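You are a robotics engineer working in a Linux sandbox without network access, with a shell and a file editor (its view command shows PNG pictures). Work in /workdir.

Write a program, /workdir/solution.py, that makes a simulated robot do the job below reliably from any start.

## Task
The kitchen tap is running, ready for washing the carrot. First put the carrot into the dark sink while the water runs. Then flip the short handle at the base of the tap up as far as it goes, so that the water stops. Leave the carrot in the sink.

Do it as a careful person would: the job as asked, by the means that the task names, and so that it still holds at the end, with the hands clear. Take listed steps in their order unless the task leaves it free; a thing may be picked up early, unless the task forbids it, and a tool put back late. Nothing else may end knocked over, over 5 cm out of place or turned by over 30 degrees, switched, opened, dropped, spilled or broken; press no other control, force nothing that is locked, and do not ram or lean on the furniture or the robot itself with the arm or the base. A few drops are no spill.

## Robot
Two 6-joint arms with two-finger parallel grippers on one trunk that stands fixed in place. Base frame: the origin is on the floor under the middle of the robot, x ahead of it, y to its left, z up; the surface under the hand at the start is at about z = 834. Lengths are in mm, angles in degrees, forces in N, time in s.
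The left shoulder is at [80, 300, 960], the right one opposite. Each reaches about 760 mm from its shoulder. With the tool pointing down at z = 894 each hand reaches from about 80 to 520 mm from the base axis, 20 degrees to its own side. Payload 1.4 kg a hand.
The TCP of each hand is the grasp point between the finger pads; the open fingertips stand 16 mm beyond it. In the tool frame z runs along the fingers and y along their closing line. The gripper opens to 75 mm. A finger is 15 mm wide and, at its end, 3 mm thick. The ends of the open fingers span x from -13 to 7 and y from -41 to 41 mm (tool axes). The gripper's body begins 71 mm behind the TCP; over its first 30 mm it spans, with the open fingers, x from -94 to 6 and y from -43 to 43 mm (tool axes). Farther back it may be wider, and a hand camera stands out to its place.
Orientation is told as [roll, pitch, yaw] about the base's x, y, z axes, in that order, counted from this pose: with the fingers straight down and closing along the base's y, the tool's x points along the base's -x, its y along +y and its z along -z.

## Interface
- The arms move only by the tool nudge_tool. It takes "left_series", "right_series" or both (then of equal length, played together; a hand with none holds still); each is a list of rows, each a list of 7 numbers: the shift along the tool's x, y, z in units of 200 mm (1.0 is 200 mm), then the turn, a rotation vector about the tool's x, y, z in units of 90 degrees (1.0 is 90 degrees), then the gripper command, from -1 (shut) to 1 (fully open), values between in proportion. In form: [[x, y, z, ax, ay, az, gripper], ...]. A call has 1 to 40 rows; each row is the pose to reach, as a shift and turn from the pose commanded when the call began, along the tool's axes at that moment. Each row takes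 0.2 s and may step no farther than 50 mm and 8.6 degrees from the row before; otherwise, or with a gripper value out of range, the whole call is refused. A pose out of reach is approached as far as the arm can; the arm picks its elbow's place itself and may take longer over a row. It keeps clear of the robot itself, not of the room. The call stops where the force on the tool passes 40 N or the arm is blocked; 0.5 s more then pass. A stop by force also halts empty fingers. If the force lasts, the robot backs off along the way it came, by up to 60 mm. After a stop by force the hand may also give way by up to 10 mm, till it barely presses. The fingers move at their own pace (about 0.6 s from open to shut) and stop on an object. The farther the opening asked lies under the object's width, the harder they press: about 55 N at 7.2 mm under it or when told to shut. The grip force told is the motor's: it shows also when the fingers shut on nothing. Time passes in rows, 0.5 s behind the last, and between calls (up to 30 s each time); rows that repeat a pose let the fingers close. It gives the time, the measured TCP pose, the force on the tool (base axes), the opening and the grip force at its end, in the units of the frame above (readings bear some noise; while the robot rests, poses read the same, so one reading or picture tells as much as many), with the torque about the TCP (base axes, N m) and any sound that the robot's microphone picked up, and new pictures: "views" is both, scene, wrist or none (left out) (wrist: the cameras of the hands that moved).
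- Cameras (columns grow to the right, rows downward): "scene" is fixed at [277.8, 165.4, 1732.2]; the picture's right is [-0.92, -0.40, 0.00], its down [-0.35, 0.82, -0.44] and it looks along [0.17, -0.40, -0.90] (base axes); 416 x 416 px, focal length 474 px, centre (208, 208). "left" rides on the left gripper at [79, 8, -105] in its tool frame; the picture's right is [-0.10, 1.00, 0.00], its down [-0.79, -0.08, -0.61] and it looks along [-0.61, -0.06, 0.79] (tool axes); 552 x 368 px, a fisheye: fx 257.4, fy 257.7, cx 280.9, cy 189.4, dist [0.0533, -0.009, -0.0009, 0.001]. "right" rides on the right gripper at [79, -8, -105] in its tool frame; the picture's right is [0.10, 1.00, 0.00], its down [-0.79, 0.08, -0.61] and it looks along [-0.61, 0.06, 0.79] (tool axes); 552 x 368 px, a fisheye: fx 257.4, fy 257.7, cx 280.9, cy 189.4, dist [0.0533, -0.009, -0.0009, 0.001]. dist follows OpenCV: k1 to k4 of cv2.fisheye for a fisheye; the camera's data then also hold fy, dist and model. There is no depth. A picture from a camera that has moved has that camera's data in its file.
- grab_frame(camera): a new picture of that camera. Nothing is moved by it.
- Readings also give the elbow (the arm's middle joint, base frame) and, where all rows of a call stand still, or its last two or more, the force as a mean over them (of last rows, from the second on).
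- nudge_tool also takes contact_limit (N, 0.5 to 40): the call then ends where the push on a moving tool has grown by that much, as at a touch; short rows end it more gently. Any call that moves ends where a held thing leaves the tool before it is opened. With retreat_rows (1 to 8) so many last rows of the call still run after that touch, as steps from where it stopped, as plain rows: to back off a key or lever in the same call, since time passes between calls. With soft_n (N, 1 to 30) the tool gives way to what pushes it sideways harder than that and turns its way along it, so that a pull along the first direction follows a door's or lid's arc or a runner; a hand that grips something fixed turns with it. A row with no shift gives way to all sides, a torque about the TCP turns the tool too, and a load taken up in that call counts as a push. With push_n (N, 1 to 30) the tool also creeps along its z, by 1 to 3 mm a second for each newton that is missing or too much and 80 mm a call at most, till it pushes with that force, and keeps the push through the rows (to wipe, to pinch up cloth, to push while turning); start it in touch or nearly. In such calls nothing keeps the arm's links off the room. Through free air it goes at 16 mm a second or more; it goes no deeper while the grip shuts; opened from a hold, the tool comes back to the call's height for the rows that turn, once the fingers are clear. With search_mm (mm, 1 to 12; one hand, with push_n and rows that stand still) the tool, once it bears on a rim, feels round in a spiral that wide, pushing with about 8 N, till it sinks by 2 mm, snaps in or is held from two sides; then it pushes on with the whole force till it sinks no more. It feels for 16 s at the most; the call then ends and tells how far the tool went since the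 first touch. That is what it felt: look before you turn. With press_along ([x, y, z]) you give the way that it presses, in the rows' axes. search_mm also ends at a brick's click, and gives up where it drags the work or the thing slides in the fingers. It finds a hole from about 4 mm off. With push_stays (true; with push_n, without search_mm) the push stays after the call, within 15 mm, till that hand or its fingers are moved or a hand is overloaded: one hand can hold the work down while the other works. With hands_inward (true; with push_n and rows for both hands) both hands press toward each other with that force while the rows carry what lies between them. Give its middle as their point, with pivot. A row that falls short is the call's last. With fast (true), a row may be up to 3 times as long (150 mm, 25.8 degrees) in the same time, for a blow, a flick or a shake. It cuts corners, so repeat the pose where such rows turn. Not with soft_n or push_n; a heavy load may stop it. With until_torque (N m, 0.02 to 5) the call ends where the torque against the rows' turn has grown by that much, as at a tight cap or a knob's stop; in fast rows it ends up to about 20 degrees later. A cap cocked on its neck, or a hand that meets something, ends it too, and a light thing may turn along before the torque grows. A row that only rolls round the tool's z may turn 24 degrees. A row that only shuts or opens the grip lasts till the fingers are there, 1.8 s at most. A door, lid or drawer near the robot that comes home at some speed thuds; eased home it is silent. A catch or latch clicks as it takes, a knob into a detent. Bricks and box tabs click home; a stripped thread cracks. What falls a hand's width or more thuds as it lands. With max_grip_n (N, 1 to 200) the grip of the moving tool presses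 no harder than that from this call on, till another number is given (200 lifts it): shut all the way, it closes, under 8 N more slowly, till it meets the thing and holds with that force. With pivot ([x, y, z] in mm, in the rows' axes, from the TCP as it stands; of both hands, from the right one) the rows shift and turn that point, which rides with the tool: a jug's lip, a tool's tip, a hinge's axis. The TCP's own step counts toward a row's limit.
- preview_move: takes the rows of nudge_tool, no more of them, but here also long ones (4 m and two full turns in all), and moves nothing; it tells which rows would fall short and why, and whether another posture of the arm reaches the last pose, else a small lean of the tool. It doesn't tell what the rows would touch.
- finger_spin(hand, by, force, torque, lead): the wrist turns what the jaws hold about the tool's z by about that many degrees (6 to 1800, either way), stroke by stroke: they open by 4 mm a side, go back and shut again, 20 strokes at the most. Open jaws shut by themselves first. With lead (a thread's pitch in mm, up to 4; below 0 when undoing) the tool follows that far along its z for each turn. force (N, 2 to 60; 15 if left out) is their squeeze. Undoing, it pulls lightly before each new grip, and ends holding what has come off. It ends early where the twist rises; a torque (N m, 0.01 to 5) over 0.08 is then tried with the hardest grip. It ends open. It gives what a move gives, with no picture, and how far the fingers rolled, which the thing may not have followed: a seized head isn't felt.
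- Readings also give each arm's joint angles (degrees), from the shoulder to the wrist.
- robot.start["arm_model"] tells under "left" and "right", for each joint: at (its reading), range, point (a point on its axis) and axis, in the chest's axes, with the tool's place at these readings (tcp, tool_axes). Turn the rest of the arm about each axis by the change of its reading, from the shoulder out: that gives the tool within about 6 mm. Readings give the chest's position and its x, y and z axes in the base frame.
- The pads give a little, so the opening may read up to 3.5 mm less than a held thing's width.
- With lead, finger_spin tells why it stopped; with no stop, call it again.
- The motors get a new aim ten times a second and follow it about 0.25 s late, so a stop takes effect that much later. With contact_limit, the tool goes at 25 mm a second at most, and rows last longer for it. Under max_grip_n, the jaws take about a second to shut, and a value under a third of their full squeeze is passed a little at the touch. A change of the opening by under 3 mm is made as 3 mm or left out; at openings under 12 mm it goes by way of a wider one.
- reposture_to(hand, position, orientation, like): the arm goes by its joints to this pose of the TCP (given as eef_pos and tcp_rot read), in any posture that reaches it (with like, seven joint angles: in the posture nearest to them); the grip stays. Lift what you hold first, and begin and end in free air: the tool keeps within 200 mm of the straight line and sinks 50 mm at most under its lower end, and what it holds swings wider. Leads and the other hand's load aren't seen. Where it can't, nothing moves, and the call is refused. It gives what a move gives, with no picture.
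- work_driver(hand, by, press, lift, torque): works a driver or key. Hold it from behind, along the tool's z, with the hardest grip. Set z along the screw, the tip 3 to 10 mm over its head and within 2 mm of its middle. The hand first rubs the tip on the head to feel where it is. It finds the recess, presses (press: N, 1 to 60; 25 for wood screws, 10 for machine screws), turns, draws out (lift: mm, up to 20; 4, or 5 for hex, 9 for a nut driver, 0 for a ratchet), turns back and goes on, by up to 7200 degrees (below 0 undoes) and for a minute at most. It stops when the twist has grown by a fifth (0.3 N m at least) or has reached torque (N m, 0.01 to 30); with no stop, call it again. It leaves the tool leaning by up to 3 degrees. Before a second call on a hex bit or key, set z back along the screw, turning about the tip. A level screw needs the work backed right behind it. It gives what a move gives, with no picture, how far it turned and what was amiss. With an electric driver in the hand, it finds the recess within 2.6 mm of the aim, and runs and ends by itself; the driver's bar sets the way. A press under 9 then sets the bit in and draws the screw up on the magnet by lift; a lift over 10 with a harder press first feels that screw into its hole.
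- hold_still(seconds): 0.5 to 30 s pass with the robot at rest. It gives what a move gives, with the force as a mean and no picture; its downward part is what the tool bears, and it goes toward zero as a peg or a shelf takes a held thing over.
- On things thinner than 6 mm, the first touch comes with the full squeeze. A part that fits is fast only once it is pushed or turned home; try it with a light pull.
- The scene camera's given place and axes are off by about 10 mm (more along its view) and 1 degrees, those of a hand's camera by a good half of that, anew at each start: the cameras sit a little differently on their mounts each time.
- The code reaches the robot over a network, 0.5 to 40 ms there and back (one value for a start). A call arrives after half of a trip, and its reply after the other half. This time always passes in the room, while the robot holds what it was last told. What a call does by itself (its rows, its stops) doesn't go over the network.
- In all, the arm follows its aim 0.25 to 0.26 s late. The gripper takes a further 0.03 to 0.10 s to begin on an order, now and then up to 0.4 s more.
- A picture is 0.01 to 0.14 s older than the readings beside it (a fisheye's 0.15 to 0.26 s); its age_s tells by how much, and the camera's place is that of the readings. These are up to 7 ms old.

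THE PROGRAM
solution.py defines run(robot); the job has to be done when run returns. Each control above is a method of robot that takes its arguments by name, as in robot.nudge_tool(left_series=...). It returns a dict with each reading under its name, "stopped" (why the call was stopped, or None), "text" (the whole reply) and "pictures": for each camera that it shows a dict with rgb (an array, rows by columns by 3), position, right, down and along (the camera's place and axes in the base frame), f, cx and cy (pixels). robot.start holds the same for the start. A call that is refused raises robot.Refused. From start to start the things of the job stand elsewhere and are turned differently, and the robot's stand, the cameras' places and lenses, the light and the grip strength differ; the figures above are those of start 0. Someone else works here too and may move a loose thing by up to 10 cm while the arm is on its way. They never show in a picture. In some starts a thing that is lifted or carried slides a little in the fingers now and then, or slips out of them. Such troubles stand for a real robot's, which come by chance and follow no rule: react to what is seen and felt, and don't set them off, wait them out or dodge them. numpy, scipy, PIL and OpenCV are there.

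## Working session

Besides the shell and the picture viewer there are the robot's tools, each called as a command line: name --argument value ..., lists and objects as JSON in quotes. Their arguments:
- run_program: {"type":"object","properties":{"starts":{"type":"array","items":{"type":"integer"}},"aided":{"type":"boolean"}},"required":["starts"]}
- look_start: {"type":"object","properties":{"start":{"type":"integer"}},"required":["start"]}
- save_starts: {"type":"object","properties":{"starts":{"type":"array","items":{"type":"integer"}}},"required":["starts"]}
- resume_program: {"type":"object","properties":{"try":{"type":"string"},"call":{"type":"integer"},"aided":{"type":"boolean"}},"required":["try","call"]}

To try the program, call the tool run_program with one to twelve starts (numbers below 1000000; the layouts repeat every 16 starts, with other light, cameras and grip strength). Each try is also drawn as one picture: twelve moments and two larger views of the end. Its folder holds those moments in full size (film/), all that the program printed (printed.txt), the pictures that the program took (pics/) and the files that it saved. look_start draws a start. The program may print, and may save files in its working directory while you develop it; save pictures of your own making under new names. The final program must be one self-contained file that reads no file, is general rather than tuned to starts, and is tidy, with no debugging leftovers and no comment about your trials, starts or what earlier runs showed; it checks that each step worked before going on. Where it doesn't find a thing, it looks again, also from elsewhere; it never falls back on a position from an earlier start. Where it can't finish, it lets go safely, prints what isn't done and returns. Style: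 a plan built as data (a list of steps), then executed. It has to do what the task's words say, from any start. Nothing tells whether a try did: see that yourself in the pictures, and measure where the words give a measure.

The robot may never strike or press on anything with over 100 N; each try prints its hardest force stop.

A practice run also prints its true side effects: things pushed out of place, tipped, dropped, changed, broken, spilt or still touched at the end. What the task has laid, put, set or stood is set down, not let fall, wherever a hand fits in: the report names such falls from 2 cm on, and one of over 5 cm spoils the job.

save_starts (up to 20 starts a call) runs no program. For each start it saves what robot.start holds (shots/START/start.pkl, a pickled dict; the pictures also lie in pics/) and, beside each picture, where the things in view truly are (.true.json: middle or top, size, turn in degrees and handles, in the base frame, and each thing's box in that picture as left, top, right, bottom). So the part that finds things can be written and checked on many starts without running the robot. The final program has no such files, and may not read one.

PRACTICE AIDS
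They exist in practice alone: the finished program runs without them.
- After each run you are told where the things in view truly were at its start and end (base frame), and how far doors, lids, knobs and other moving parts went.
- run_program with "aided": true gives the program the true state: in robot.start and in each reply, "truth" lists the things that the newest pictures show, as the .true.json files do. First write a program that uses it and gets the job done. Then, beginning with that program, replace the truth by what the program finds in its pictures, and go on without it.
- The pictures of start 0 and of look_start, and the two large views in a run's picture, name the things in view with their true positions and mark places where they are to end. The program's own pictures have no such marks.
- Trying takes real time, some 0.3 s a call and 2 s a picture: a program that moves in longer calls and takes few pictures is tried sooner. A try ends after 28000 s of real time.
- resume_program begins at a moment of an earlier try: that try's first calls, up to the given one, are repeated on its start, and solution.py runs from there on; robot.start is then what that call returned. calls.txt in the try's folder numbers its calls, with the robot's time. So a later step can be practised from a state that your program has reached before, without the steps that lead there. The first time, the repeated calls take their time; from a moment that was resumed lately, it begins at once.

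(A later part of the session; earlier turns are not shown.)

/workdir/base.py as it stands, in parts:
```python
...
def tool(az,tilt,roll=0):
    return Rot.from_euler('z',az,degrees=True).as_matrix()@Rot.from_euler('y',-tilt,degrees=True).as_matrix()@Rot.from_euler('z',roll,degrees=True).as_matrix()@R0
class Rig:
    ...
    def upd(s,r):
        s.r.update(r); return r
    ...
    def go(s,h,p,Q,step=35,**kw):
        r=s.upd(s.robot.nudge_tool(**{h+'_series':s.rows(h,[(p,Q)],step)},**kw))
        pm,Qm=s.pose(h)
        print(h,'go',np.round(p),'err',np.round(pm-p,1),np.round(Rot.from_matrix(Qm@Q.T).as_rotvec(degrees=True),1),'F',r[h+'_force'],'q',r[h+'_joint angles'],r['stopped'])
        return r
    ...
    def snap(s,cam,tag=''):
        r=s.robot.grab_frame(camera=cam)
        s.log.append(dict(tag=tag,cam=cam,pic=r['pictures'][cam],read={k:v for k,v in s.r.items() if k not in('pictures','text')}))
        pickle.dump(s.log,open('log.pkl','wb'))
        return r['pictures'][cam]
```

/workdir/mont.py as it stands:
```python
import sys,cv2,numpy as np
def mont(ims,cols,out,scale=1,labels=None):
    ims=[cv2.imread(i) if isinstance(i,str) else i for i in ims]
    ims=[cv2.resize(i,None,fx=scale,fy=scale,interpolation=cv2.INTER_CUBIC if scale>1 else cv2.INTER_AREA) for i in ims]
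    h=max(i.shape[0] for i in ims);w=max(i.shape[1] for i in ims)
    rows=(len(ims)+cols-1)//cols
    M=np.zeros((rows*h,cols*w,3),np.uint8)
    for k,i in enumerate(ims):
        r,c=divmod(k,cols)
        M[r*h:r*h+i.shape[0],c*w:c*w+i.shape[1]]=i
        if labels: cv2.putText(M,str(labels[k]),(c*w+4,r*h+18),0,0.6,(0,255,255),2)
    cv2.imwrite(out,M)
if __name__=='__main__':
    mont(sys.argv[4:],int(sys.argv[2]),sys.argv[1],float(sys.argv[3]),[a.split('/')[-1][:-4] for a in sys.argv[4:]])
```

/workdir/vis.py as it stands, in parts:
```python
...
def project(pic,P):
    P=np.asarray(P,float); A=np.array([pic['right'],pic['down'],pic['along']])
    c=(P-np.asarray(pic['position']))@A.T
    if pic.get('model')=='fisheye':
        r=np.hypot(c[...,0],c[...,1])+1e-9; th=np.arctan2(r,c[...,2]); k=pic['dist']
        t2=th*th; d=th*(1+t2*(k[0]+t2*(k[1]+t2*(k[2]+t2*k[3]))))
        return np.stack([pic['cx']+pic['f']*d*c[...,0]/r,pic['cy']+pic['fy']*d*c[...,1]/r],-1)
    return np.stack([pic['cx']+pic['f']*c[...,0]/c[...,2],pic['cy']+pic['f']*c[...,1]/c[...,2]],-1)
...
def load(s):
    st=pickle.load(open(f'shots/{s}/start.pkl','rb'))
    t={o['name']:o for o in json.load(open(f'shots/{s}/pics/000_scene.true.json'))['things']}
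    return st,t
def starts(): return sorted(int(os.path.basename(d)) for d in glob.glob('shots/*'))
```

View /workdir/tmp/a.png

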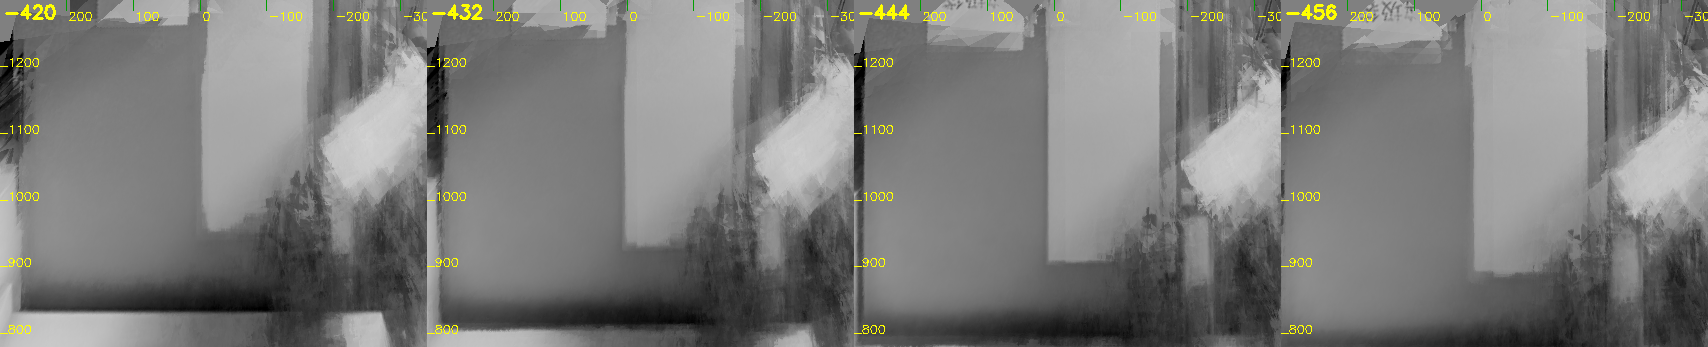

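```bash
mkdir -p /workdir/src; cd /workdir/src; cat > 00_head.py <<'E'
"""Put the carrot into the sink, then shut the tap by lifting its lever.

Lengths are in mm, angles in degrees. Poses are 4 x 4 matrices. The kitchen
frame has its origin on the floor under the middle of the basin, x toward the
back wall and z up; where it lies for the robot is found in the pictures.
"""
from collections import namedtuple

import cv2
import numpy as np
from scipy.ndimage import map_coordinates
from scipy.spatial.transform import Rotation

X, Y, Z = np.eye(3)

# The shape of the sink unit, in the kitchen frame.
COUNTER_Z = 834.0
COUNTER_FRONT, COUNTER_END = -273.0, -420.0
BACK_WALL, FRIDGE_SIDE, FRIDGE_FRONT = 272.0, -442.0, -250.0
SINK_FRAME = (-165.0, 233.0, -248.0, 248.0)
BASIN_HALF = np.array([138.0, 217.0])
BASIN_FLOOR = 661.0
PLUG = np.array([76.0, -168.0, 676.0])
TAP_FOOT = np.array([191.0, -6.0, 0.0])
TAP_OUT = np.array([-0.692, -0.722, 0.0])      # the way that spout and lever point
LEVER_AXIS = np.cross(Z, TAP_OUT)
LEVER_PIVOT = TAP_FOOT + 27 * TAP_OUT + 881 * Z
LEVER_LENGTH, LEVER_RADIUS = 94.0, 9.5
LEVER_TRAVEL = 35.0
STREAM = TAP_FOOT + 202 * TAP_OUT
NOZZLE_Z = 955.0

CARROT_LENGTH, CARROT_RADIUS = 163.0, 16.5
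FULL_OPENING = 75.0
FINGERTIP = 16.0


class Trouble(Exception):
    """A step could not be done."""


E
cat > 10_geom.py <<'E'
# ---------------------------------------------------------------- geometry

def unit(v):
    return v / (np.linalg.norm(v, axis=-1, keepdims=True) + 1e-12)


def turn(rotation_vector):
    return Rotation.from_rotvec(rotation_vector, degrees=True).as_matrix()


def turn_vector(matrix):
    return Rotation.from_matrix(matrix).as_rotvec(degrees=True)


def pose(rotation, position):
    rotation, position = np.asarray(rotation), np.asarray(position)
    batch = np.broadcast_shapes(rotation.shape[:-2], position.shape[:-1])
    matrix = np.zeros(batch + (4, 4))
    matrix[..., :3, :3], matrix[..., :3, 3], matrix[..., 3, 3] = rotation, position, 1
    return matrix


def inverse(matrix):
    return np.linalg.inv(matrix)


def carry(matrix, points):
    """Points (n x 3) as a pose, or each of a batch of poses, places them."""
    return points @ np.swapaxes(matrix[..., :3, :3], -1, -2) + matrix[..., None, :3, 3]


def shifted(matrix, shift):
    return pose(matrix[..., :3, :3], matrix[..., :3, 3] + shift)


def jolt(change, centre):
    """The motion that shifts by change[:3] and turns by change[3:] about a centre."""
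    rotation = turn(change[..., 3:6])
    return pose(rotation, centre - rotation @ centre + change[..., :3])


def heading(angle):
    angle = np.radians(angle)
    return np.stack([np.cos(angle), np.sin(angle), np.zeros_like(angle)], -1)


POINTING_DOWN = np.diag([-1.0, 1.0, -1.0])


def aimed(azimuth, tilt, roll=0.0):
    """Tool axes: tilted from straight down toward an azimuth, then rolled."""
    angles = np.stack(np.broadcast_arrays(azimuth, -np.asarray(tilt), roll), -1)
    return Rotation.from_euler('ZYZ', angles, degrees=True).as_matrix() @ POINTING_DOWN


E
cat > 20_camera.py <<'E'
# ---------------------------------------------------------------- pictures

class View:
    """A picture with its lens. Points and rays are in the camera's own axes."""

    def __init__(self, picture):
        self.rgb = np.asarray(picture['rgb'])
        self.height, self.width = self.rgb.shape[:2]
        self.focal = np.array([picture['f'], picture.get('fy', picture['f'])])
        self.centre = np.array([picture['cx'], picture['cy']])
        self.dist = picture['dist'] if picture.get('model') == 'fisheye' else None
        axes = np.array([picture['right'], picture['down'], picture['along']]).T
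        self.pose = pose(Rotation.from_matrix(axes).as_matrix(), picture['position'])
        self.grey = self.rgb.mean(2).astype(np.float32)
        self.clear = np.ones((self.height, self.width), np.uint8)
        if self.dist is not None:
            rows, columns = np.mgrid[:self.height, :self.width]
            self.clear[np.hypot(columns - self.centre[0], rows - self.centre[1]) > 280] = 0

    def stretch(self, angle):
        square, k = angle * angle, self.dist
        return 1 + square * (k[0] + square * (k[1] + square * (k[2] + square * k[3])))

    def project(self, points):
        if self.dist is None:
            return self.centre + self.focal * points[..., :2] / np.maximum(points[..., 2:], 1)
        aside = np.hypot(points[..., 0], points[..., 1]) + 1e-9
        angle = np.minimum(np.arctan2(aside, points[..., 2]), 1.6)
        scale = angle * self.stretch(angle) / aside
        return self.centre + self.focal * points[..., :2] * scale[..., None]

    def rays(self, pixels):
        flat = (pixels - self.centre) / self.focal
        if self.dist is None:
            return unit(np.concatenate([flat, np.ones_like(flat[..., :1])], -1))
        radius = np.linalg.norm(flat, axis=-1, keepdims=True) + 1e-9
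        angle = radius
        for _ in range(8):
            angle = radius / self.stretch(angle)
        return np.concatenate([np.sin(angle) * flat / radius, np.cos(angle)], -1)

    def shade(self, blur):
        """Brightness on a log scale, so that edges count alike in any light."""
        return np.log(cv2.GaussianBlur(self.grey, (0, 0), blur) + 20)

    def shows(self, pixels):
        """Which pixels lie in the picture and are not hidden by the camera's own hand."""
        return sample(self.clear, pixels, order=0, mode='constant') > 0

    def hide(self, points, margin):
        """Marks the convex body with these corners as blocking the view."""
        pairs = points[:, None, None] + np.linspace(0, 1, 6)[:, None] * (
            points[None, :, None] - points[:, None, None])
        hull = cv2.convexHull(np.round(self.project(pairs.reshape(-1, 3))).astype(np.int32))
        cv2.fillConvexPoly(self.clear, hull, 0)
        cv2.polylines(self.clear, [hull], True, 0, 2 * margin + 1)


def sample(image, pixels, order=1, mode='nearest'):
    return map_coordinates(image, [pixels[..., 1], pixels[..., 0]], order=order, mode=mode)


# An outline is an n x 3 x 3 array: for each point on an edge, the point itself,
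# a point beside it along the edge, and a point beside it on the darker side.

def edge(start, end, darker, count):
    start, end = np.asarray(start, float), np.asarray(end, float)
    points = start + (np.arange(count)[:, None] + 0.5) / count * (end - start)
    return np.stack([points, points + unit(end - start), points + unit(np.asarray(darker))], 1)


def rod_outline(start, end, radius, eye, count):
    """The two sides of a dark rod as they are seen from the eye."""
    axis = unit(end - start)
    to_eye = eye - start - axis * np.dot(eye - start, axis)
    inward = radius / max(np.linalg.norm(to_eye), 1.01 * radius)
    across = np.cross(axis, unit(to_eye)) * np.sqrt(1 - inward ** 2)
    normals = [inward * unit(to_eye) + side * across for side in (-1, 1)]
    return np.concatenate([edge(start + radius * n, end + radius * n, -n, count) for n in normals])


def sink_outline():
    front, back, right, left = SINK_FRAME
    z = COUNTER_Z + 1
    return np.concatenate([
        edge([front, right, z], [front, left, z], X, 40),
        edge([back, right, z], [back, left, z], -X, 30),
        edge([front, right, z], [back, right, z], Y, 40),
        edge([front, left, z], [back, left, z], -Y, 40)])


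def counter_outline():
    z = COUNTER_Z
    return np.concatenate([
        edge([COUNTER_FRONT, COUNTER_END, z], [COUNTER_FRONT, 250, z], -X, 30),
        edge([COUNTER_FRONT, COUNTER_END, z], [250, COUNTER_END, z], -Y, 30)])


def lever_direction(lift):
    """Along the lever, when it is lifted by this angle from its lowest place."""
    angle = np.radians(lift + 4.0)
    return TAP_OUT * np.cos(angle) + Z * np.sin(angle)


def lever_outline(lift, eye):
    along = lever_direction(lift)
    tip, stub = LEVER_PIVOT + LEVER_LENGTH * along, lever_direction(lift - 4.0)
    across = unit(np.cross(along, eye - tip)) * 0.7 * LEVER_RADIUS
    return np.concatenate([
        rod_outline(LEVER_PIVOT + 46 * along, tip - 2 * along, LEVER_RADIUS, eye, 12),
        rod_outline(LEVER_PIVOT + 8 * stub, LEVER_PIVOT + 36 * stub, 14.5, eye, 6),
        edge(tip - across, tip + across, -along, 6)])


def tap_outline(eye):
    return np.concatenate([
        rod_outline(TAP_FOOT + 845 * Z, TAP_FOOT + 930 * Z, 24.5, eye, 14),
        rod_outline(TAP_FOOT + 940 * Z, TAP_FOOT + 1040 * Z, 11.5, eye, 10)])


def finger_outline(opening):
    """The fingers' ends against a lighter ground, in the tool frame."""
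    profile = [(14, 2.5), (2, 4.5), (-12, 7.1), (-26, 13.3), (-40, 18.6)]
    edges = []
    for side in (-1, 1):
        pad = side * opening / 2
        back = [[7, pad + side * thickness, z] for z, thickness in profile]
        edges += [edge(a, b, -side * Y, 6) for a, b in zip(back, back[1:])]
        edges.append(edge([7, pad + side * 0.6, 16], [7, pad + side * 1.8, 16], -Z, 4))
        edges.append(edge([4, pad, 15.5], [-4, pad, 14.5], side * Y, 4))
        edges.append(edge([-8, pad, 11], [-26, pad, -1], side * Y, 8))
    return np.concatenate(edges)


def hide_hand(view, mount, opening):
    to_camera = inverse(mount)
    for side in (-1, 1):
        corners = [[x, side * (opening / 2 + y), z]
                   for z, thickness, xs in ((16, 3, (7, -7)), (-20, 10, (7, -45)), (-55, 24, (7, -94)))
                   for y in (0, thickness) for x in xs]
        view.hide(carry(to_camera, np.array(corners, float)), 4)
    body = [[x, y, z] for x in (7, -94) for y in (-62, 62) for z in (-53, -90)]
    view.hide(carry(to_camera, np.array(body, float)), 4)


def draw_outline(view, to_camera, outline):
    """Pixels of an outline, and there the unit steps toward the darker side."""
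    drawn = view.project(carry(to_camera, outline.reshape(-1, 3)))
    drawn = drawn.reshape(drawn.shape[:-2] + (-1, 3, 2))
    pixels, along, inside = drawn[..., 0, :], drawn[..., 1, :], drawn[..., 2, :]
    normals = unit((along - pixels)[..., ::-1] * [1, -1])
    return pixels, normals * np.sign(np.sum(normals * (inside - pixels), -1, keepdims=True))


def contrast(view, shade, pixels, normals, step):
    """By how much the picture darkens across each edge point, from 0 to 1."""
    drop = sample(shade, pixels - step * normals) - sample(shade, pixels + step * normals)
    return np.tanh(drop / 0.6) * view.shows(pixels)


Fit = namedtuple('Fit', 'change matched seen')


def search_outline(view, outline, placing, spread):
    """The rough change, within about three spreads, that lays an outline on the picture."""
    random = np.random.default_rng(0)
    changes = random.normal(size=(3000, len(spread))) * 1.3
    for blur in (9.0, 7.0, 5.0, 3.5, 2.5, 1.8, 1.2):
        pixels, normals = draw_outline(view, placing(changes * spread), outline[::2])
        scores = contrast(view, view.shade(blur), pixels, normals, 1.3 * blur).sum(1)
        best = changes[np.argsort(0.15 * np.sum(changes ** 2, 1) - scores)[:40]]
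        scatter = np.cov(best.T) * 0.6 + 1e-4 * np.eye(len(spread))
        steps = random.multivariate_normal(np.zeros(len(spread)), scatter, 800)
        changes = np.concatenate([best, np.repeat(best, 20, 0) + steps])
    return changes[0] * spread


def settle_outline(view, outline, placing, spread, change):
    """Refines a change by least squares on the edges that lie close to the outline."""
    shade, ahead = view.shade(0.8), np.vstack([np.zeros(len(spread)), 1e-3 * np.diag(spread)])
    for reach in (7.0, 5.0, 4.0, 3.0, 3.0, 2.5, 2.5):
        pixels, normals = draw_outline(view, placing(change + ahead), outline)
        steps = np.arange(-reach, reach + 0.1, 0.25)
        probes = pixels[0, :, None] + steps[:, None] * normals[0, :, None]
        lighter = np.exp(sample(shade, probes - normals[0, :, None]))
        darker = np.exp(sample(shade, probes + normals[0, :, None]))
        peak = np.argmax(lighter - darker, 1)
        strength = (lighter / darker)[np.arange(len(peak)), peak]
        seen = view.shows(pixels[0])
        found = seen & (strength > 1.15) & (np.abs(steps[peak]) < reach)
        miss = steps[peak]
        weight = found / (1 + (miss / (0.3 * reach)) ** 2) / 2.0
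        slope = np.sum((pixels[1:] - pixels[0]) * normals[0], -1).T * 1e3
        normal_matrix = slope.T @ (slope * weight[:, None]) + np.eye(len(spread))
        change = change + spread * np.linalg.solve(
            normal_matrix, slope.T @ (miss * weight) - change / spread)
    return Fit(change, found & (np.abs(miss) < 1.5), seen)


def fit_outline(view, outline, placing, spread):
    """placing(changes) gives the poses of the outline's frame in the camera's frame."""
    spread = np.asarray(spread, float)
    return settle_outline(view, outline, placing, spread, search_outline(view, outline, placing, spread))


E
cd ..; cat > lib.py <<'E'
import glob as _g
exec(''.join(open(f).read() for f in sorted(_g.glob('/workdir/src/*.py'))))
import pickle,json,time
from mont import mont
from vis import load,starts
def read_pose(r,h): return pose(Rotation.from_euler('xyz',r[h+'_tcp_rot'],degrees=True).as_matrix()@POINTING_DOWN,r[h+'_eef_pos'])
def overlay(view,to_cam,outline,fit=None,im=None,gamma=.7):
    if im is None: im=(255*(view.rgb[:,:,::-1]/255.)**gamma).astype(np.uint8).copy(); im[view.clear==0,0]//=2
    px,n=draw_outline(view,to_cam,outline)
    for i,u in enumerate(px):
        if not np.all(np.isfinite(u)) or abs(u).max()>2000: continue
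        c=(255,255,0) if fit is None else (0,255,0) if fit.matched[i] else (0,0,255) if fit.seen[i] else (255,0,0)
        cv2.circle(im,(int(round(u[0])),int(round(u[1]))),1,c,-1)
    return im
E
python3 - <<'E'
from lib import *
ims=[];out=[]
t0=time.time()
for s in starts():
  st,t=load(s)
  for h in('right','left'):
    v=View(st['pictures'][h]); T=read_pose(st,h); mount=inverse(T)@v.pose
    o=finger_outline(75)
    pl=lambda c: inverse(jolt(c,mount[:3,3])@mount)
    f=fit_outline(v,o,pl,[7,7,7,.4,.4,.4]); out.append(np.r_[f.change,f.matched.mean()])
    if f.matched.mean()<.6 or abs(f.change[:3]).max()>16: print(s,h,f.change.round(1),f.matched.mean().round(2)); ims.append(overlay(v,pl(f.change),o,f)[120:330,70:490])
print(time.time()-t0); out=np.array(out); print(out.mean(0).round(2),out.std(0).round(2))
mont(ims[:16],4,'tmp/a.png')
E
```

```text
0 right [ 5.  14.3  0.  -0.1 -0.1 -0.1] 0.48
1 left [ 5.  -4.2 -5.8 -0.  -0.   0.1] 0.16
2 right [ 4.1  5.6  4.4 -0.1 -0.  -0.1] 0.59
2 left [ 8.6 -1.5  3.5  0.2 -0.  -0.1] 0.22
3 left [  2.2  -5.3 -16.5   0.2  -0.2  -0.1] 0.28
4 left [ 2.9 -5.8 -4.1 -0.1  0.1  0.1] 0.29
5 left [  7.9   0.6 -13.2  -0.2  -0.    0.1] 0.49
6 right [-4.7  0.8 -5.5 -0.1  0.1  0.1] 0.56
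6 left [  8.9  -2.1 -14.8  -0.1  -0.1   0.1] 0.54
8 right [-9.6  6.  14.1 -0.1  0.2  0. ] 0.4
8 left [ 4.3 -4.3 -3.3 -0.  -0.1  0.1] 0.45
9 right [ 3.   5.8  2.5 -0.1  0.1  0. ] 0.56
9 left [-1.8 -9.8 -0.5  0.1 -0.  -0.1] 0.2
11 left [-4.3 -2.1  2.  -0.  -0.   0. ] 0.12
12 left [-5.7 -6.9 -1.  -0.1 -0.   0.1] 0.31
13 right [-0.6 -8.6  2.8 -0.   0.1  0.1] 0.56
13 left [ 11.9   6.8 -10.6  -0.3   0.1   0. ] 0.5
14 left [  8.9   6.7 -11.6  -0.2  -0.1   0. ] 0.46
15 left [-1.2 -0.3  0.7  0.  -0.  -0. ] 0.09
17 left [ 4.2 -5.7 -3.  -0.1  0.   0.1] 0.25
18 right [ 12.7 -10.6   4.    0.    0.1   0.1] 0.36
18 left [ -8.6  -2.  -11.5  -0.   -0.2   0.1] 0.1
19 right [-3.3  1.9  8.   0.2  0.3 -0.1] 0.57
19 left [-0.7 -0.9 -4.2  0.1 -0.1 -0.2] 0.29
20 left [ 1.6 -7.7 -1.8 -0.   0.   0.1] 0.29
21 left [ 2.8  1.1 -2.6 -0.2  0.   0. ] 0.54
22 left [ 5.4 -0.3 -1.8  0.  -0.1 -0. ] 0.54
24 right [ 1.9 -2.  -5.1 -0.3  0.2  0.3] 0.54
24 left [ 3.7 -5.6 -4.9  0.  -0.1  0.1] 0.52
25 right [-3.7  4.5  9.5 -0.2  0.1  0.1] 0.54
25 left [-2.5 -4.2 -1.1  0.1 -0.  -0.1] 0.19
27 left [ 4.  -8.7 -6.9 -0.1  0.1  0.1] 0.34
28 left [ 7.6 -2.  -1.1 -0.1  0.   0. ] 0.28
29 right [-12.6   9.5  19.9  -0.1   0.2  -0.1] 0.39
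29 left [ 4.  -6.3 -3.2 -0.  -0.1  0. ] 0.52
30 left [ 6.5 -1.8 -0.3 -0.1 -0.   0. ] 0.51
31 left [11.2 -3.3 -7.3  0.  -0.  -0. ] 0.26
32 right [-5.7  2.3 -3.6  0.  -0.  -0. ] 0.57
33 left [  0.4 -11.3  -2.   -0.   -0.    0.2] 0.16
34 right [-6.   0.6 -2.6 -0.1  0.1  0.2] 0.55
34 left [ 6.4 -2.3 -1.2 -0.1  0.1  0.1] 0.28
35 right [-0.9  1.   7.   0.1  0.3  0. ] 0.56
35 left [-4.9 -2.1 -1.8  0.1 -0.1 -0.2] 0.19
36 left [ 4.3 -9.1 -3.4 -0.1  0.1  0.1] 0.25
37 left [ 1.5 -5.4  2.8  0.  -0.   0. ] 0.52
38 right [-0.1 -4.4  4.8  0.   0.  -0. ] 0.39
38 left [-1.8  3.7 -0.5 -0.1 -0.  -0. ] 0.51
40 right [-8.8  6.5 14.4 -0.2  0.2  0.1] 0.42
40 left [ 0.5  3.1  2.3 -0.1 -0.  -0.1] 0.51
41 left [-8.5 -1.4 -3.1  0.1 -0.1 -0.2] 0.18
42 right [ 1.8 -4.9  0.3  0.1  0.  -0. ] 0.55
43 left [ 1.5 -4.1 -8.3 -0.  -0.1  0. ] 0.15
44 left [12.5 -5.6 -0.9 -0.   0.1  0.1] 0.29
45 right [-3.1 -1.4  7.4  0.2  0.2 -0.2] 0.57
45 left [-1.1 -8.  -2.7 -0.1  0.   0.1] 0.51
46 left [ 10.   -1.3 -13.   -0.3   0.1   0.1] 0.5
47 left [10.4 -5.2 -5.9 -0.1  0.1  0.1] 0.34
49 left [-10.3  -0.6  -2.7  -0.1  -0.1   0.1] 0.19
50 right [ 4.7 -2.8  1.6  0.1  0.2 -0.1] 0.56
50 left [ 2.2 -0.9 -5.8  0.1 -0.1 -0.1] 0.2
51 right [ 0.2 -0.9  0.7 -0.1  0.2  0.1] 0.59
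51 left [ 3.  -3.4 -0.5 -0.  -0.   0. ] 0.3
52 left [ 3.2 -2.7 -0.6 -0.1  0.   0.2] 0.2
53 left [  6.4   1.2 -15.   -0.2  -0.1   0.1] 0.45
54 right [ 5.5 -1.1  0.9  0.2  0.2 -0.1] 0.57
54 left [-2.5 -3.3  2.6  0.  -0.1 -0. ] 0.48
17.93877673149109
[ 0.49 -0.93  0.07 -0.02  0.06  0.01  0.52] [5.72 4.41 6.74 0.13 0.11 0.1  0.2 ]
```

View /workdir/tmp/a.png

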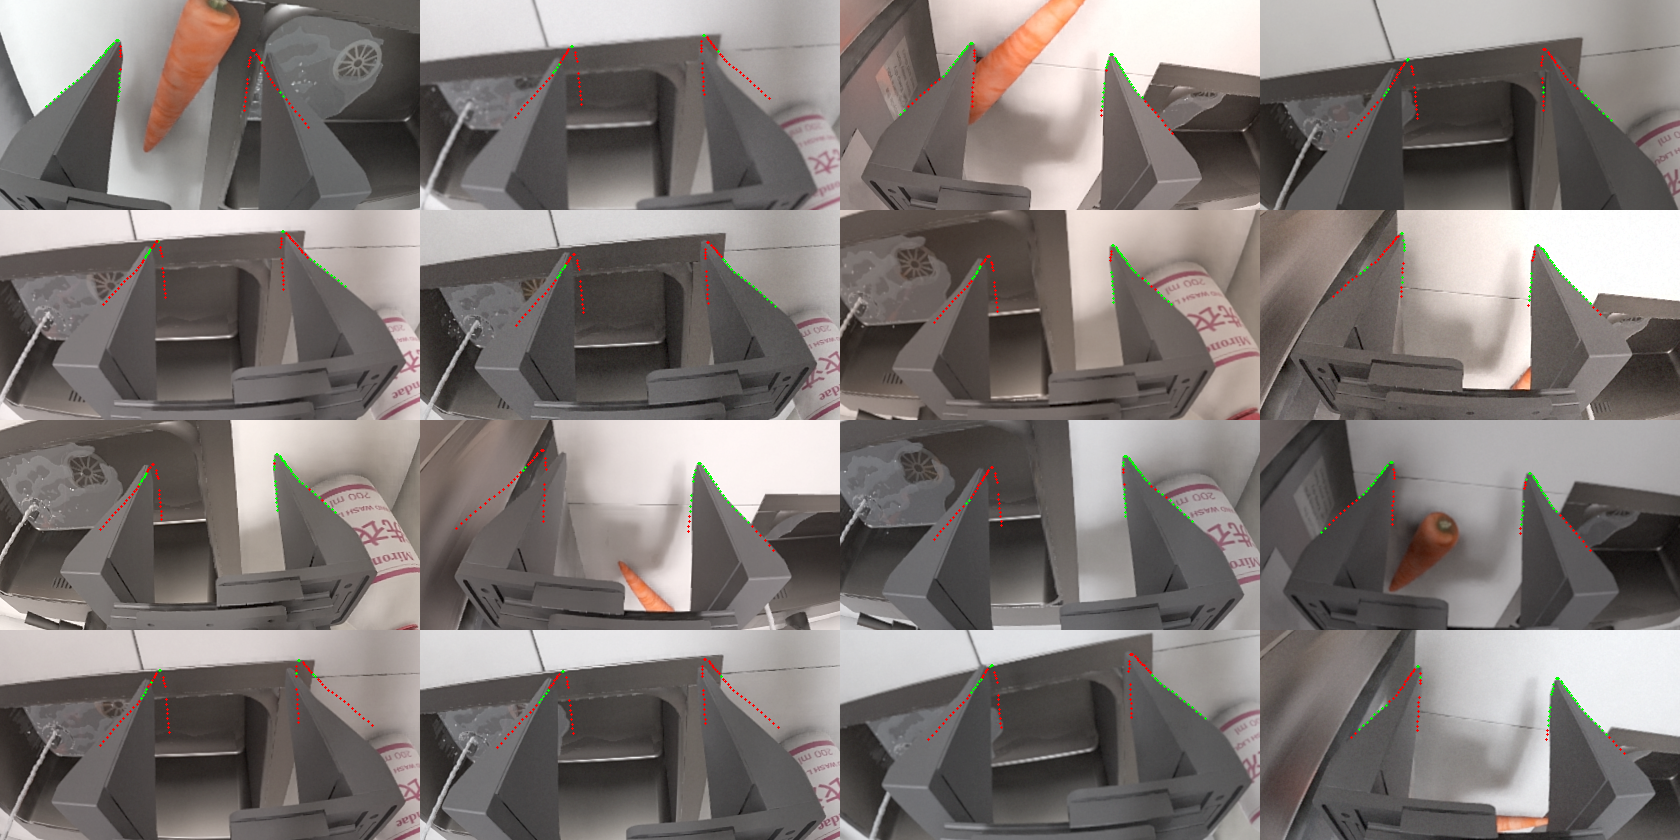

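```bash
cd /workdir; cat base.py > solution.py; cat >> solution.py <<'E'
def run(robot):
    g=Rig(robot)
    t={o['name']:o for o in robot.start['truth']}
    S=np.array(t['sink']['top']); S[2]=0; pickle.dump(t,open('truth.pkl','wb'))
    H=np.array(t['kitchen tap lever']['handles'][0])
    def look(h,p,Q,tag=''):
        g.go(h,p,Q); g.upd(robot.hold_still(seconds=.5)); g.snap(h,tag)
    p,Q=g.pose('right'); g.go('right',p+[-20,0,50],Q)
    g.go('right',S+[-235,-200,930],tool(0,0))
    look('right',S+[-235,-200,885],tool(0,0),'cal')
    look('right',S+[-190,-280,1000],tool(0,15))
    look('right',S+[-80,-310,940],tool(0,10))
    look('right',S+[-80,-310,930],tool(0,0,50))
    look('right',S+[-80,-310,930],tool(0,0,-70))
    look('right',S+[-200,-220,940],tool(0,0,-30))
    look('right',S+[-70,-60,900],tool(30,15,-100))
    look('right',S+[-70,-60,900],tool(30,15,-30))
    look('right',S+[-70,-60,900],tool(30,15,50))
    g.go('right',S+[-200,-220,940],tool(0,0,0))
    g.go('right',S+[-230,-310,950],tool(0,0))
    p,Q=g.pose('left'); g.go('left',p+[-20,-20,40],Q)
    g.go('left',S+[-235,150,930],tool(0,0))
    look('left',S+[-235,150,885],tool(0,0),'cal')
    look('left',S+[-130,130,1000],tool(-30,20))
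    look('left',S+[-50,80,980],tool(-30,45))
    d=np.array([.72,-.69,0])
    look('left',H-d*120+[0,0,50],tool(-40,60))
    look('left',H-d*100+[0,0,20],tool(-40,80,45))
    look('left',H-d*70+[0,0,5],tool(-44,85,85))
    look('left',H-d*40+[0,0,5],tool(-44,85,85))
    look('left',H-d*70+[0,0,40],tool(-44,85,55))
    look('left',H-d*100+[0,0,40],tool(-44,75,-20))
    look('left',H-d*70+[0,0,5],tool(-44,85,-80))
    look('left',H-d*40+[0,0,5],tool(-44,85,-80))
E
```

```text
(no output)
```

run_program --starts '[0,9,13]' --aided true

```text
start 0: the program ran to its end; ended at 68 s after 66 calls; force stops 0; side effects: none; picture: runs/006_start0/film.png
truly, at the start (base frame, mm): carrot middle [456.0, -312.0, 850.0], turned 162.0 degrees; sink top [524.0, -32.0, 661.0], turned -90.0 degrees; kitchen tap lever middle [672.0, -82.0, 883.0], turned to 35.0 degrees (shut 0.0, open 35.0); laundry soap bottle middle [465.0, 308.0, 916.0], turned -80.0 degrees; air freshener pot middle [485.0, 420.0, 990.0], turned -90.0 degrees; sink plug middle [600.0, -200.0, 676.0], turned -90.0 degrees; pothos plant middle [590.0, 438.0, 1116.0], turned -90.0 degrees; kitchen tap spout middle [648.0, -107.0, 1072.0], turned to 0.0 degrees (shut 0.0, open -45.0)
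truly, at the end (base frame, mm): carrot middle [456.0, -312.0, 850.0], turned 162.0 degrees; sink top [524.0, -32.0, 661.0], turned -90.0 degrees; kitchen tap lever middle [672.0, -82.0, 883.0], turned to 35.0 degrees (shut 0.0, open 35.0); kitchen tap spout middle [648.0, -107.0, 1072.0], turned to 0.0 degrees (shut 0.0, open -45.0); sink plug middle [600.0, -200.0, 676.0], turned -90.0 degrees; sponge middle [865.0, -25.0, 1025.0]; dish soap bottle middle [875.0, 93.0, 1129.0], turned -89.0 degrees; laundry soap bottle middle [465.0, 308.0, 916.0], turned -80.0 degrees; middle fridge door middle [309.0, -754.0, 834.0], turned to 0.0 degrees (shut 0.0, open 92.0); spray bottle middle [878.0, 200.0, 1147.0], turned -90.0 degrees
truly, parts that move: kitchen tap lever turns from 0 (shut) to 35 (open) degrees: 35 at the start, 35 to 35 on the way, 35 at the end; kitchen tap spout turns from 0 (shut) to -45 (open) degrees: 0 at the start, 0 to 0 on the way, 0 at the end; right sink cabinet door turns from 0 (shut) to 90 (open) degrees: 0 at the start, 0 to 0 on the way, 0 at the end; middle fridge door turns from 0 (shut) to 92 (open) degrees: 0 at the start, 0 to 0 on the way, 0 at the end; microwave door release button slides from 0 (shut) to 10 (open) mm: -0 at the start, -0 to -0 on the way, -0 at the end; left sink cabinet door turns from 0 (shut) to 90 (open) degrees: 0 at the start, 0 to 0 on the way, 0 at the end
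24. -252.  940.] err [ 3.1 -0.6  2.2] [-0.1 -0.  -1.2] F [7.7, -1.1, 1.2] q [4.7, 7.9, 0.0, 104.7, 67.4, 90.1, 35.9] None
right go [454. -92. 900.] err [-5.1  1.2  1.8] [-0.1 -0.3  0.9] F [-6.7, -3.3, -0.8] q [21.7, 25.3, 0.0, 93.8, 45.8, 87.8, 91.1] None
right go [454. -92. 900.] err [ 3.  -0.2  1.3] [ 0.4 -0.4 -0.6] F [-3.7, -2.0, -0.6] q [24.7, 35.1, 0.0, 76.2, 53.2, 88.7, 25.6] None
right go [454. -92. 900.] err [-1.  -1.5 -7.4] [-0.4  1.  -0.3] F [4.1, 2.8, 0.1] q [32.1, 33.5, 0.0, 81.1, 51.4, 90.5, -47.6] None
right go [ 324. -252.  940.] err [ 4.1 -1.2  1.7] [-0.4 -0.8  1.3] F [5.0, 1.8, 1.7] q [9.0, 9.4, 0.0, 103.0, 66.8, 90.5, 7.7] None
right go [ 294. -342.  950.] err [-3.1  0.6 -0.5] [-0.  -0.1 -0.5] F [-0.8, -0.8, -1.0] q [-8.7, 1.7, 0.0, 109.8, 68.4, 90.0, -8.2] None
left go [288. 279. 925.] err [-0.9  0.5 -2.7] [0.  0.8 0. ] F [-0.9, 1.3, -3.0] q [4.3, 1.7, 0.0, 116.2, 62.4, 89.8, 3.9] None
left go [289. 118. 930.] err [-0.8  0.7  1.8] [-0.5 -1.1 -0. ] F [-4.3, 2.8, -0.5] q [33.8, 11.8, 0.0, 102.4, 64.7, 90.3, 33.8] None
left go [289. 118. 885.] err [ 1.8 -0.7  3.4] [ 0.  -0.2  0.1] F [-3.6, 2.1, -0.2] q [33.7, 15.8, 0.0, 107.7, 56.3, 90.1, 33.7] None
left go [ 394.   98. 1000.] err [-0.3 -1.2 -2.5] [0.4 0.3 0.2] F [-6.2, 2.8, -3.8] q [31.5, 17.8, 0.0, 79.7, 62.9, 90.7, 1.5] None
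left go [474.  48. 980.] err [ 2.1  1.  -2.9] [ 0.3  0.3 -0. ] F [6.1, -5.3, 1.7] q [31.4, 17.2, 0.0, 94.1, 24.0, 91.0, 0.9] None
left go [555. -29. 936.] err [-3.7  4.1  4.6] [-0.2  0.3  0.3] F [-3.2, 3.1, 1.7] q [31.8, 33.4, 0.0, 89.1, -2.1, 83.1, -3.6] None
left go [569. -43. 906.] err [ 2.2 -6.6  5. ] [-0.1 -1.  -1. ] F [0.8, -1.4, 2.5] q [28.4, 44.6, 0.0, 100.8, -45.9, 77.8, 42.4] None
left go [591. -64. 891.] err [-2.6  0.3 -6.4] [0.5 1.  0.4] F [-3.6, 1.8, 2.1] q [26.4, 58.3, 0.0, 92.6, -54.5, 72.9, 83.5] None
left go [612. -84. 891.] err [3.6 3.8 4.8] [-0.5 -0.9  0.1] F [-8.6, 5.0, 3.9] q [26.6, 63.1, 0.0, 80.7, -49.6, 72.8, 83.5] None
left go [591. -64. 926.] err [  1.1  -1.5 -12.7] [-0.   1.4  0. ] F [5.4, -2.3, -3.7] q [27.2, 51.5, 0.0, 91.9, -47.1, 73.2, 54.1] None
left go [569. -43. 926.] err [-0.4 -1.5  1.8] [ 0.1 -0.6 -0.3] F [2.2, -1.4, -2.6] q [32.7, 37.9, 0.0, 99.5, -32.4, 78.9, -23.4] None
left go [591. -64. 891.] err [-1.2  3.1  8.1] [0.1 0.  0.5] F [-4.8, 4.1, 3.5] q [36.2, 53.2, 0.0, 99.4, -57.4, 82.8, -80.7] None
left go [612. -84. 891.] err [-0.2 -0.2  6.7] [-0.3 -0.9 -0.1] F [-6.9, 6.7, 3.5] q [36.7, 59.0, 0.0, 88.3, -53.2, 82.6, -80.9] None

start 9: the program ran to its end; ended at 59 s after 66 calls; force stops 0; side effects: none; picture: runs/006_start9/film.png
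truly, at the start (base frame, mm): carrot middle [531.0, -257.0, 850.0], turned 159.0 degrees; sink top [574.0, 118.0, 661.0], turned -90.0 degrees; kitchen tap lever middle [722.0, 68.0, 883.0], turned to 35.0 degrees (shut 0.0, open 35.0); laundry soap bottle middle [515.0, 458.0, 916.0], turned -80.0 degrees; air freshener pot middle [535.0, 570.0, 990.0], turned -90.0 degrees; sink plug middle [650.0, -50.0, 676.0], turned -90.0 degrees; middle fridge door middle [359.0, -604.0, 834.0], turned to 0.0 degrees (shut 0.0, open 92.0); pothos plant middle [640.0, 588.0, 1116.0], turned -90.0 degrees; kitchen tap spout middle [698.0, 43.0, 1072.0], turned to 0.0 degrees (shut 0.0, open -45.0); left sink cabinet door middle [329.0, 331.0, 448.0], turned to 0.0 degrees (shut 0.0, open 90.0)
truly, at the end (base frame, mm): carrot middle [531.0, -257.0, 850.0], turned 159.0 degrees; sink top [574.0, 118.0, 661.0], turned -90.0 degrees; kitchen tap lever middle [722.0, 68.0, 883.0], turned to 35.0 degrees (shut 0.0, open 35.0); kitchen tap spout middle [698.0, 43.0, 1072.0], turned to 0.0 degrees (shut 0.0, open -45.0); sink plug middle [650.0, -50.0, 676.0], turned -90.0 degrees; sponge middle [915.0, 125.0, 1025.0]; salt pack middle [908.0, -90.0, 1075.0], turned -110.0 degrees; dish soap bottle middle [925.0, 243.0, 1129.0], turned -89.0 degrees; laundry soap bottle middle [515.0, 458.0, 916.0], turned -80.0 degrees; soy sauce bottle middle [945.0, -157.0, 1132.0], turned -66.0 degrees; middle fridge door middle [359.0, -604.0, 834.0], turned to 0.0 degrees (shut 0.0, open 92.0); spray bottle middle [928.0, 350.0, 1147.0], turned -90.0 degrees
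truly, parts that move: kitchen tap lever turns from 0 (shut) to 35 (open) degrees: 35 at the start, 35 to 35 on the way, 35 at the end; middle fridge door turns from 0 (shut) to 92 (open) degrees: 0 at the start, 0 to 0 on the way, 0 at the end; kitchen tap spout turns from 0 (shut) to -45 (open) degrees: 0 at the start, 0 to 0 on the way, 0 at the end; left sink cabinet door turns from 0 (shut) to 90 (open) degrees: 0 at the start, 0 to 0 on the way, 0 at the end; right sink cabinet door turns from 0 (shut) to 90 (open) degrees: 0 at the start, 0 to 0 on the way, 0 at the end
 [ 374. -102.  940.] err [ 3.4 -1.2 -6.5] [-0.6  0.7 -0.4] F [7.0, 3.7, 1.1] q [26.3, 29.0, 0.0, 78.7, 73.2, 90.2, 56.7] None
right go [504.  58. 900.] err [-0.3 -0.9  9.7] [ 0.6 -0.4 -0.3] F [-11.9, -9.2, -2.6] q [34.9, 57.4, 0.0, 38.0, 68.9, 91.1, 105.1] None
right go [504.  58. 900.] err [ 0.8  0.7 12.3] [ 13.3   5.4 -48.9] F [1.9, 0.5, -1.0] q [34.9, 67.9, 0.0, 16.2, 78.8, 91.4, 85.6] None
right go [504.  58. 900.] err [-3.2 -2.2 -1.2] [  29.4   16.7 -125.1] F [1.8, 0.9, -0.3] q [34.9, 68.5, 0.0, 17.6, 78.7, 91.4, 84.3] None
right go [ 374. -102.  940.] err [-0.9  1.2 -5.6] [-0.2  0.6  0.1] F [-4.4, -0.5, -2.7] q [29.1, 31.9, 0.0, 74.2, 74.6, 89.9, 29.0] None
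right go [ 344. -192.  950.] err [3.3 0.1 4.2] [-0.1 -0.3  0.1] F [6.7, 2.0, 2.8] q [18.2, 16.7, 0.0, 91.2, 71.9, 90.2, 18.0] None
left go [377. 279. 925.] err [-1.4  1.8 -5.8] [ 0.   0.8 -0.1] F [0.0, 0.6, -2.4] q [3.2, 21.2, 0.0, 93.4, 66.3, 90.3, 2.6] None
left go [339. 268. 930.] err [4.5 0.1 3.7] [ 0.1 -0.4 -0.1] F [5.9, 0.3, 1.7] q [5.7, 12.8, 0.0, 100.7, 66.0, 90.2, 5.6] None
left go [339. 268. 885.] err [-0.5 -0.5  5.5] [ 0.1 -1.2 -0.1] F [3.0, 0.5, 1.4] q [5.9, 13.5, 0.0, 110.0, 55.3, 90.2, 5.8] None
left go [ 444.  248. 1000.] err [-2.4  1.2 -4.7] [0.1 0.7 0.6] F [2.6, -0.3, 1.0] q [6.7, 17.6, 0.0, 80.4, 64.3, 82.4, -21.5] None
left go [524. 198. 980.] err [ 3.5  1.6 -2.8] [ 0.1  0.3 -0.1] F [5.9, -0.4, 1.3] q [8.3, 17.0, 0.0, 93.9, 26.4, 74.8, -15.8] None
left go [605. 121. 936.] err [-3.7  0.1  4.9] [0.1 0.2 0.2] F [-9.2, 1.5, -1.2] q [12.8, 31.6, 0.0, 91.1, 0.5, 66.9, -14.4] None
left go [619. 107. 906.] err [ 3.7 -4.4  6.7] [-0.3 -1.4 -0.7] F [-0.8, -1.2, 2.5] q [8.7, 44.3, 0.0, 100.7, -44.6, 58.6, 38.9] None
left go [641.  86. 891.] err [-2.4 -0.1 -5.5] [0.1 1.2 0.3] F [-5.7, 0.2, 3.4] q [7.9, 58.7, 0.0, 91.2, -52.7, 54.4, 81.6] None
left go [662.  66. 891.] err [-0.1  3.1  2.8] [-0.2 -0.8 -0.1] F [-3.0, 0.9, 3.9] q [9.4, 62.8, 0.0, 81.3, -48.9, 55.4, 81.6] None
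left go [641.  86. 926.] err [  2.   -3.6 -11.3] [-0.1  0.9 -0.1] F [8.8, -2.2, -3.9] q [9.0, 51.9, 0.0, 91.0, -46.1, 55.0, 51.9] None
left go [619. 107. 926.] err [1.3 2.5 1.7] [-0.3 -0.1  0. ] F [3.0, 0.3, -2.5] q [12.4, 35.6, 0.0, 102.7, -31.2, 59.5, -28.7] None
left go [641.  86. 891.] err [-2.6  3.3  5.7] [0.3 0.4 0.6] F [-5.2, 2.2, 3.8] q [16.7, 49.9, 0.0, 106.8, -60.5, 63.5, -82.7] None
left go [662.  66. 891.] err [-0.8 -2.1  5.4] [-0.3 -1.1 -0.6] F [-7.6, 2.3, 3.4] q [18.5, 55.3, 0.0, 97.0, -57.8, 64.0, -82.6] None

start 13: the program ran to its end; ended at 66 s after 66 calls; force stops 0; side effects: none; picture: runs/006_start13/film.png
truly, at the start (base frame, mm): carrot middle [541.0, -247.0, 851.0], turned -86.0 degrees; sink top [524.0, 68.0, 661.0], turned -90.0 degrees; kitchen tap lever middle [672.0, 18.0, 883.0], turned to 35.0 degrees (shut 0.0, open 35.0); laundry soap bottle middle [465.0, 408.0, 916.0], turned -80.0 degrees; air freshener pot middle [485.0, 520.0, 990.0], turned -90.0 degrees; middle fridge door middle [309.0, -654.0, 834.0], turned to 0.0 degrees (shut 0.0, open 92.0); pothos plant middle [590.0, 538.0, 1116.0], turned -90.0 degrees; sink plug middle [600.0, -100.0, 676.0], turned -90.0 degrees; kitchen tap spout middle [648.0, -7.0, 1072.0], turned to 0.0 degrees (shut 0.0, open -45.0)
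truly, at the end (base frame, mm): carrot middle [541.0, -247.0, 851.0], turned -86.0 degrees; sink top [524.0, 68.0, 661.0], turned -90.0 degrees; kitchen tap lever middle [672.0, 18.0, 883.0], turned to 35.0 degrees (shut 0.0, open 35.0); kitchen tap spout middle [648.0, -7.0, 1072.0], turned to 0.0 degrees (shut 0.0, open -45.0); sink plug middle [600.0, -100.0, 676.0], turned -90.0 degrees; sponge middle [865.0, 75.0, 1025.0]; dish soap bottle middle [875.0, 193.0, 1129.0], turned -89.0 degrees; laundry soap bottle middle [465.0, 408.0, 916.0], turned -80.0 degrees; middle fridge door middle [309.0, -654.0, 834.0], turned to 0.0 degrees (shut 0.0, open 92.0); spray bottle middle [878.0, 300.0, 1147.0], turned -90.0 degrees
truly, parts that move: kitchen tap lever turns from 0 (shut) to 35 (open) degrees: 35 at the start, 35 to 35 on the way, 35 at the end; middle fridge door turns from 0 (shut) to 92 (open) degrees: 0 at the start, 0 to 0 on the way, 0 at the end; kitchen tap spout turns from 0 (shut) to -45 (open) degrees: 0 at the start, 0 to 0 on the way, 0 at the end; right sink cabinet door turns from 0 (shut) to 90 (open) degrees: 0 at the start, 0 to 0 on the way, 0 at the end; left sink cabinet door turns from 0 (shut) to 90 (open) degrees: 0 at the start, 0 to 0 on the way, 0 at the end
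 324. -152.  940.] err [ 3.4 -1.5  0.5] [ 0.1 -0.5 -0.7] F [6.1, 1.7, 2.2] q [22.2, 12.6, 0.0, 99.5, 67.3, 90.1, 52.9] None
right go [454.   8. 900.] err [-6.8  0.6  5.5] [ 0.  -0.3  0.7] F [-7.2, -5.2, -0.6] q [33.9, 35.0, 0.0, 78.1, 51.6, 91.0, 103.1] None
right go [454.   8. 900.] err [ 4.3  0.4 -0.6] [ 0.1 -0.5 -0.7] F [-9.4, -7.3, -3.3] q [35.4, 49.9, 0.0, 51.3, 63.4, 91.9, 35.9] None
right go [454.   8. 900.] err [-0.8 -0.9 -9.2] [-0.6  1.2  0.1] F [9.4, 9.3, 1.7] q [42.0, 50.5, 0.0, 52.6, 63.6, 92.8, -38.4] None
right go [ 324. -152.  940.] err [ 2.3 -0.5  1.2] [ 0.1 -0.7  1.1] F [5.9, 3.7, 0.9] q [25.6, 15.6, 0.0, 95.5, 68.2, 90.2, 24.5] None
right go [ 294. -242.  950.] err [0.2 0.4 1.4] [ 0.1 -0.3 -0.7] F [4.3, 1.8, 0.8] q [11.8, 2.8, 0.0, 108.2, 68.7, 90.0, 12.4] None
left go [377. 281. 925.] err [-1.   1.8 -5.6] [-0.1  0.9  0. ] F [3.1, 0.2, -2.1] q [2.9, 21.4, 0.0, 93.1, 66.5, 90.3, 2.6] None
left go [289. 218. 930.] err [ 1.9 -2.7  2.7] [-0.1 -0.5 -0. ] F [5.3, -0.5, 0.7] q [17.2, 4.0, 0.0, 111.1, 64.4, 90.1, 17.1] None
left go [289. 218. 885.] err [-0.1 -0.9  6.1] [-0.1 -0.8 -0. ] F [0.8, 0.4, 2.2] q [17.0, 5.7, 0.0, 119.1, 54.3, 90.1, 16.9] None
left go [ 394.  198. 1000.] err [-1.6  2.4 -5.3] [0.5 0.3 0.1] F [-0.8, -1.3, -0.5] q [16.3, 8.1, 0.0, 92.3, 60.5, 85.7, -13.0] None
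left go [474. 148. 980.] err [4.6 1.8 5.4] [-0.1 -0.3  0.4] F [4.0, -1.7, 2.8] q [17.4, 8.1, 0.0, 103.7, 23.6, 81.4, -8.7] None
left go [555.  71. 936.] err [-4.2  1.7 -4.7] [0.1 1.2 0.3] F [-5.3, 2.9, -0.3] q [20.5, 25.6, 0.0, 102.5, -5.6, 73.3, -9.5] None
left go [569.  57. 906.] err [ 1.2 -6.6  6.7] [-0.  -1.3 -1. ] F [-1.2, 1.0, 3.7] q [16.6, 38.2, 0.0, 112.7, -51.1, 66.1, 40.1] None
left go [591.  36. 891.] err [-1.1  1.9 -4.6] [0.2 0.5 0.5] F [-7.3, 0.5, 3.9] q [14.8, 53.5, 0.0, 104.0, -61.3, 61.5, 82.2] None
left go [612.  16. 891.] err [0.5 3.8 3.9] [-0.4 -0.6  0.2] F [-7.7, 3.4, 3.1] q [16.2, 56.7, 0.0, 95.2, -57.0, 62.4, 82.6] None
left go [591.  36. 926.] err [  1.4  -3.2 -11.5] [ 0.1  0.9 -0.2] F [6.8, -1.1, -4.7] q [16.1, 45.7, 0.0, 103.8, -53.0, 62.0, 52.6] None
left go [569.  57. 926.] err [ 0.8 -0.2  1.3] [-0.2  0.2  0. ] F [4.4, -2.2, -2.1] q [20.9, 29.9, 0.0, 112.5, -36.2, 67.7, -26.0] None
left go [591.  36. 891.] err [-1.7  3.4  5.1] [0.2 0.1 0.3] F [-3.9, 2.2, 2.5] q [25.0, 46.9, 0.0, 115.1, -66.4, 71.4, -81.8] None
left go [612.  16. 891.] err [ 1.8 -1.1  6.2] [-0.4 -1.1 -0.3] F [-5.9, 3.7, 3.8] q [26.4, 51.8, 0.0, 105.1, -62.8, 72.1, -81.8] None
```

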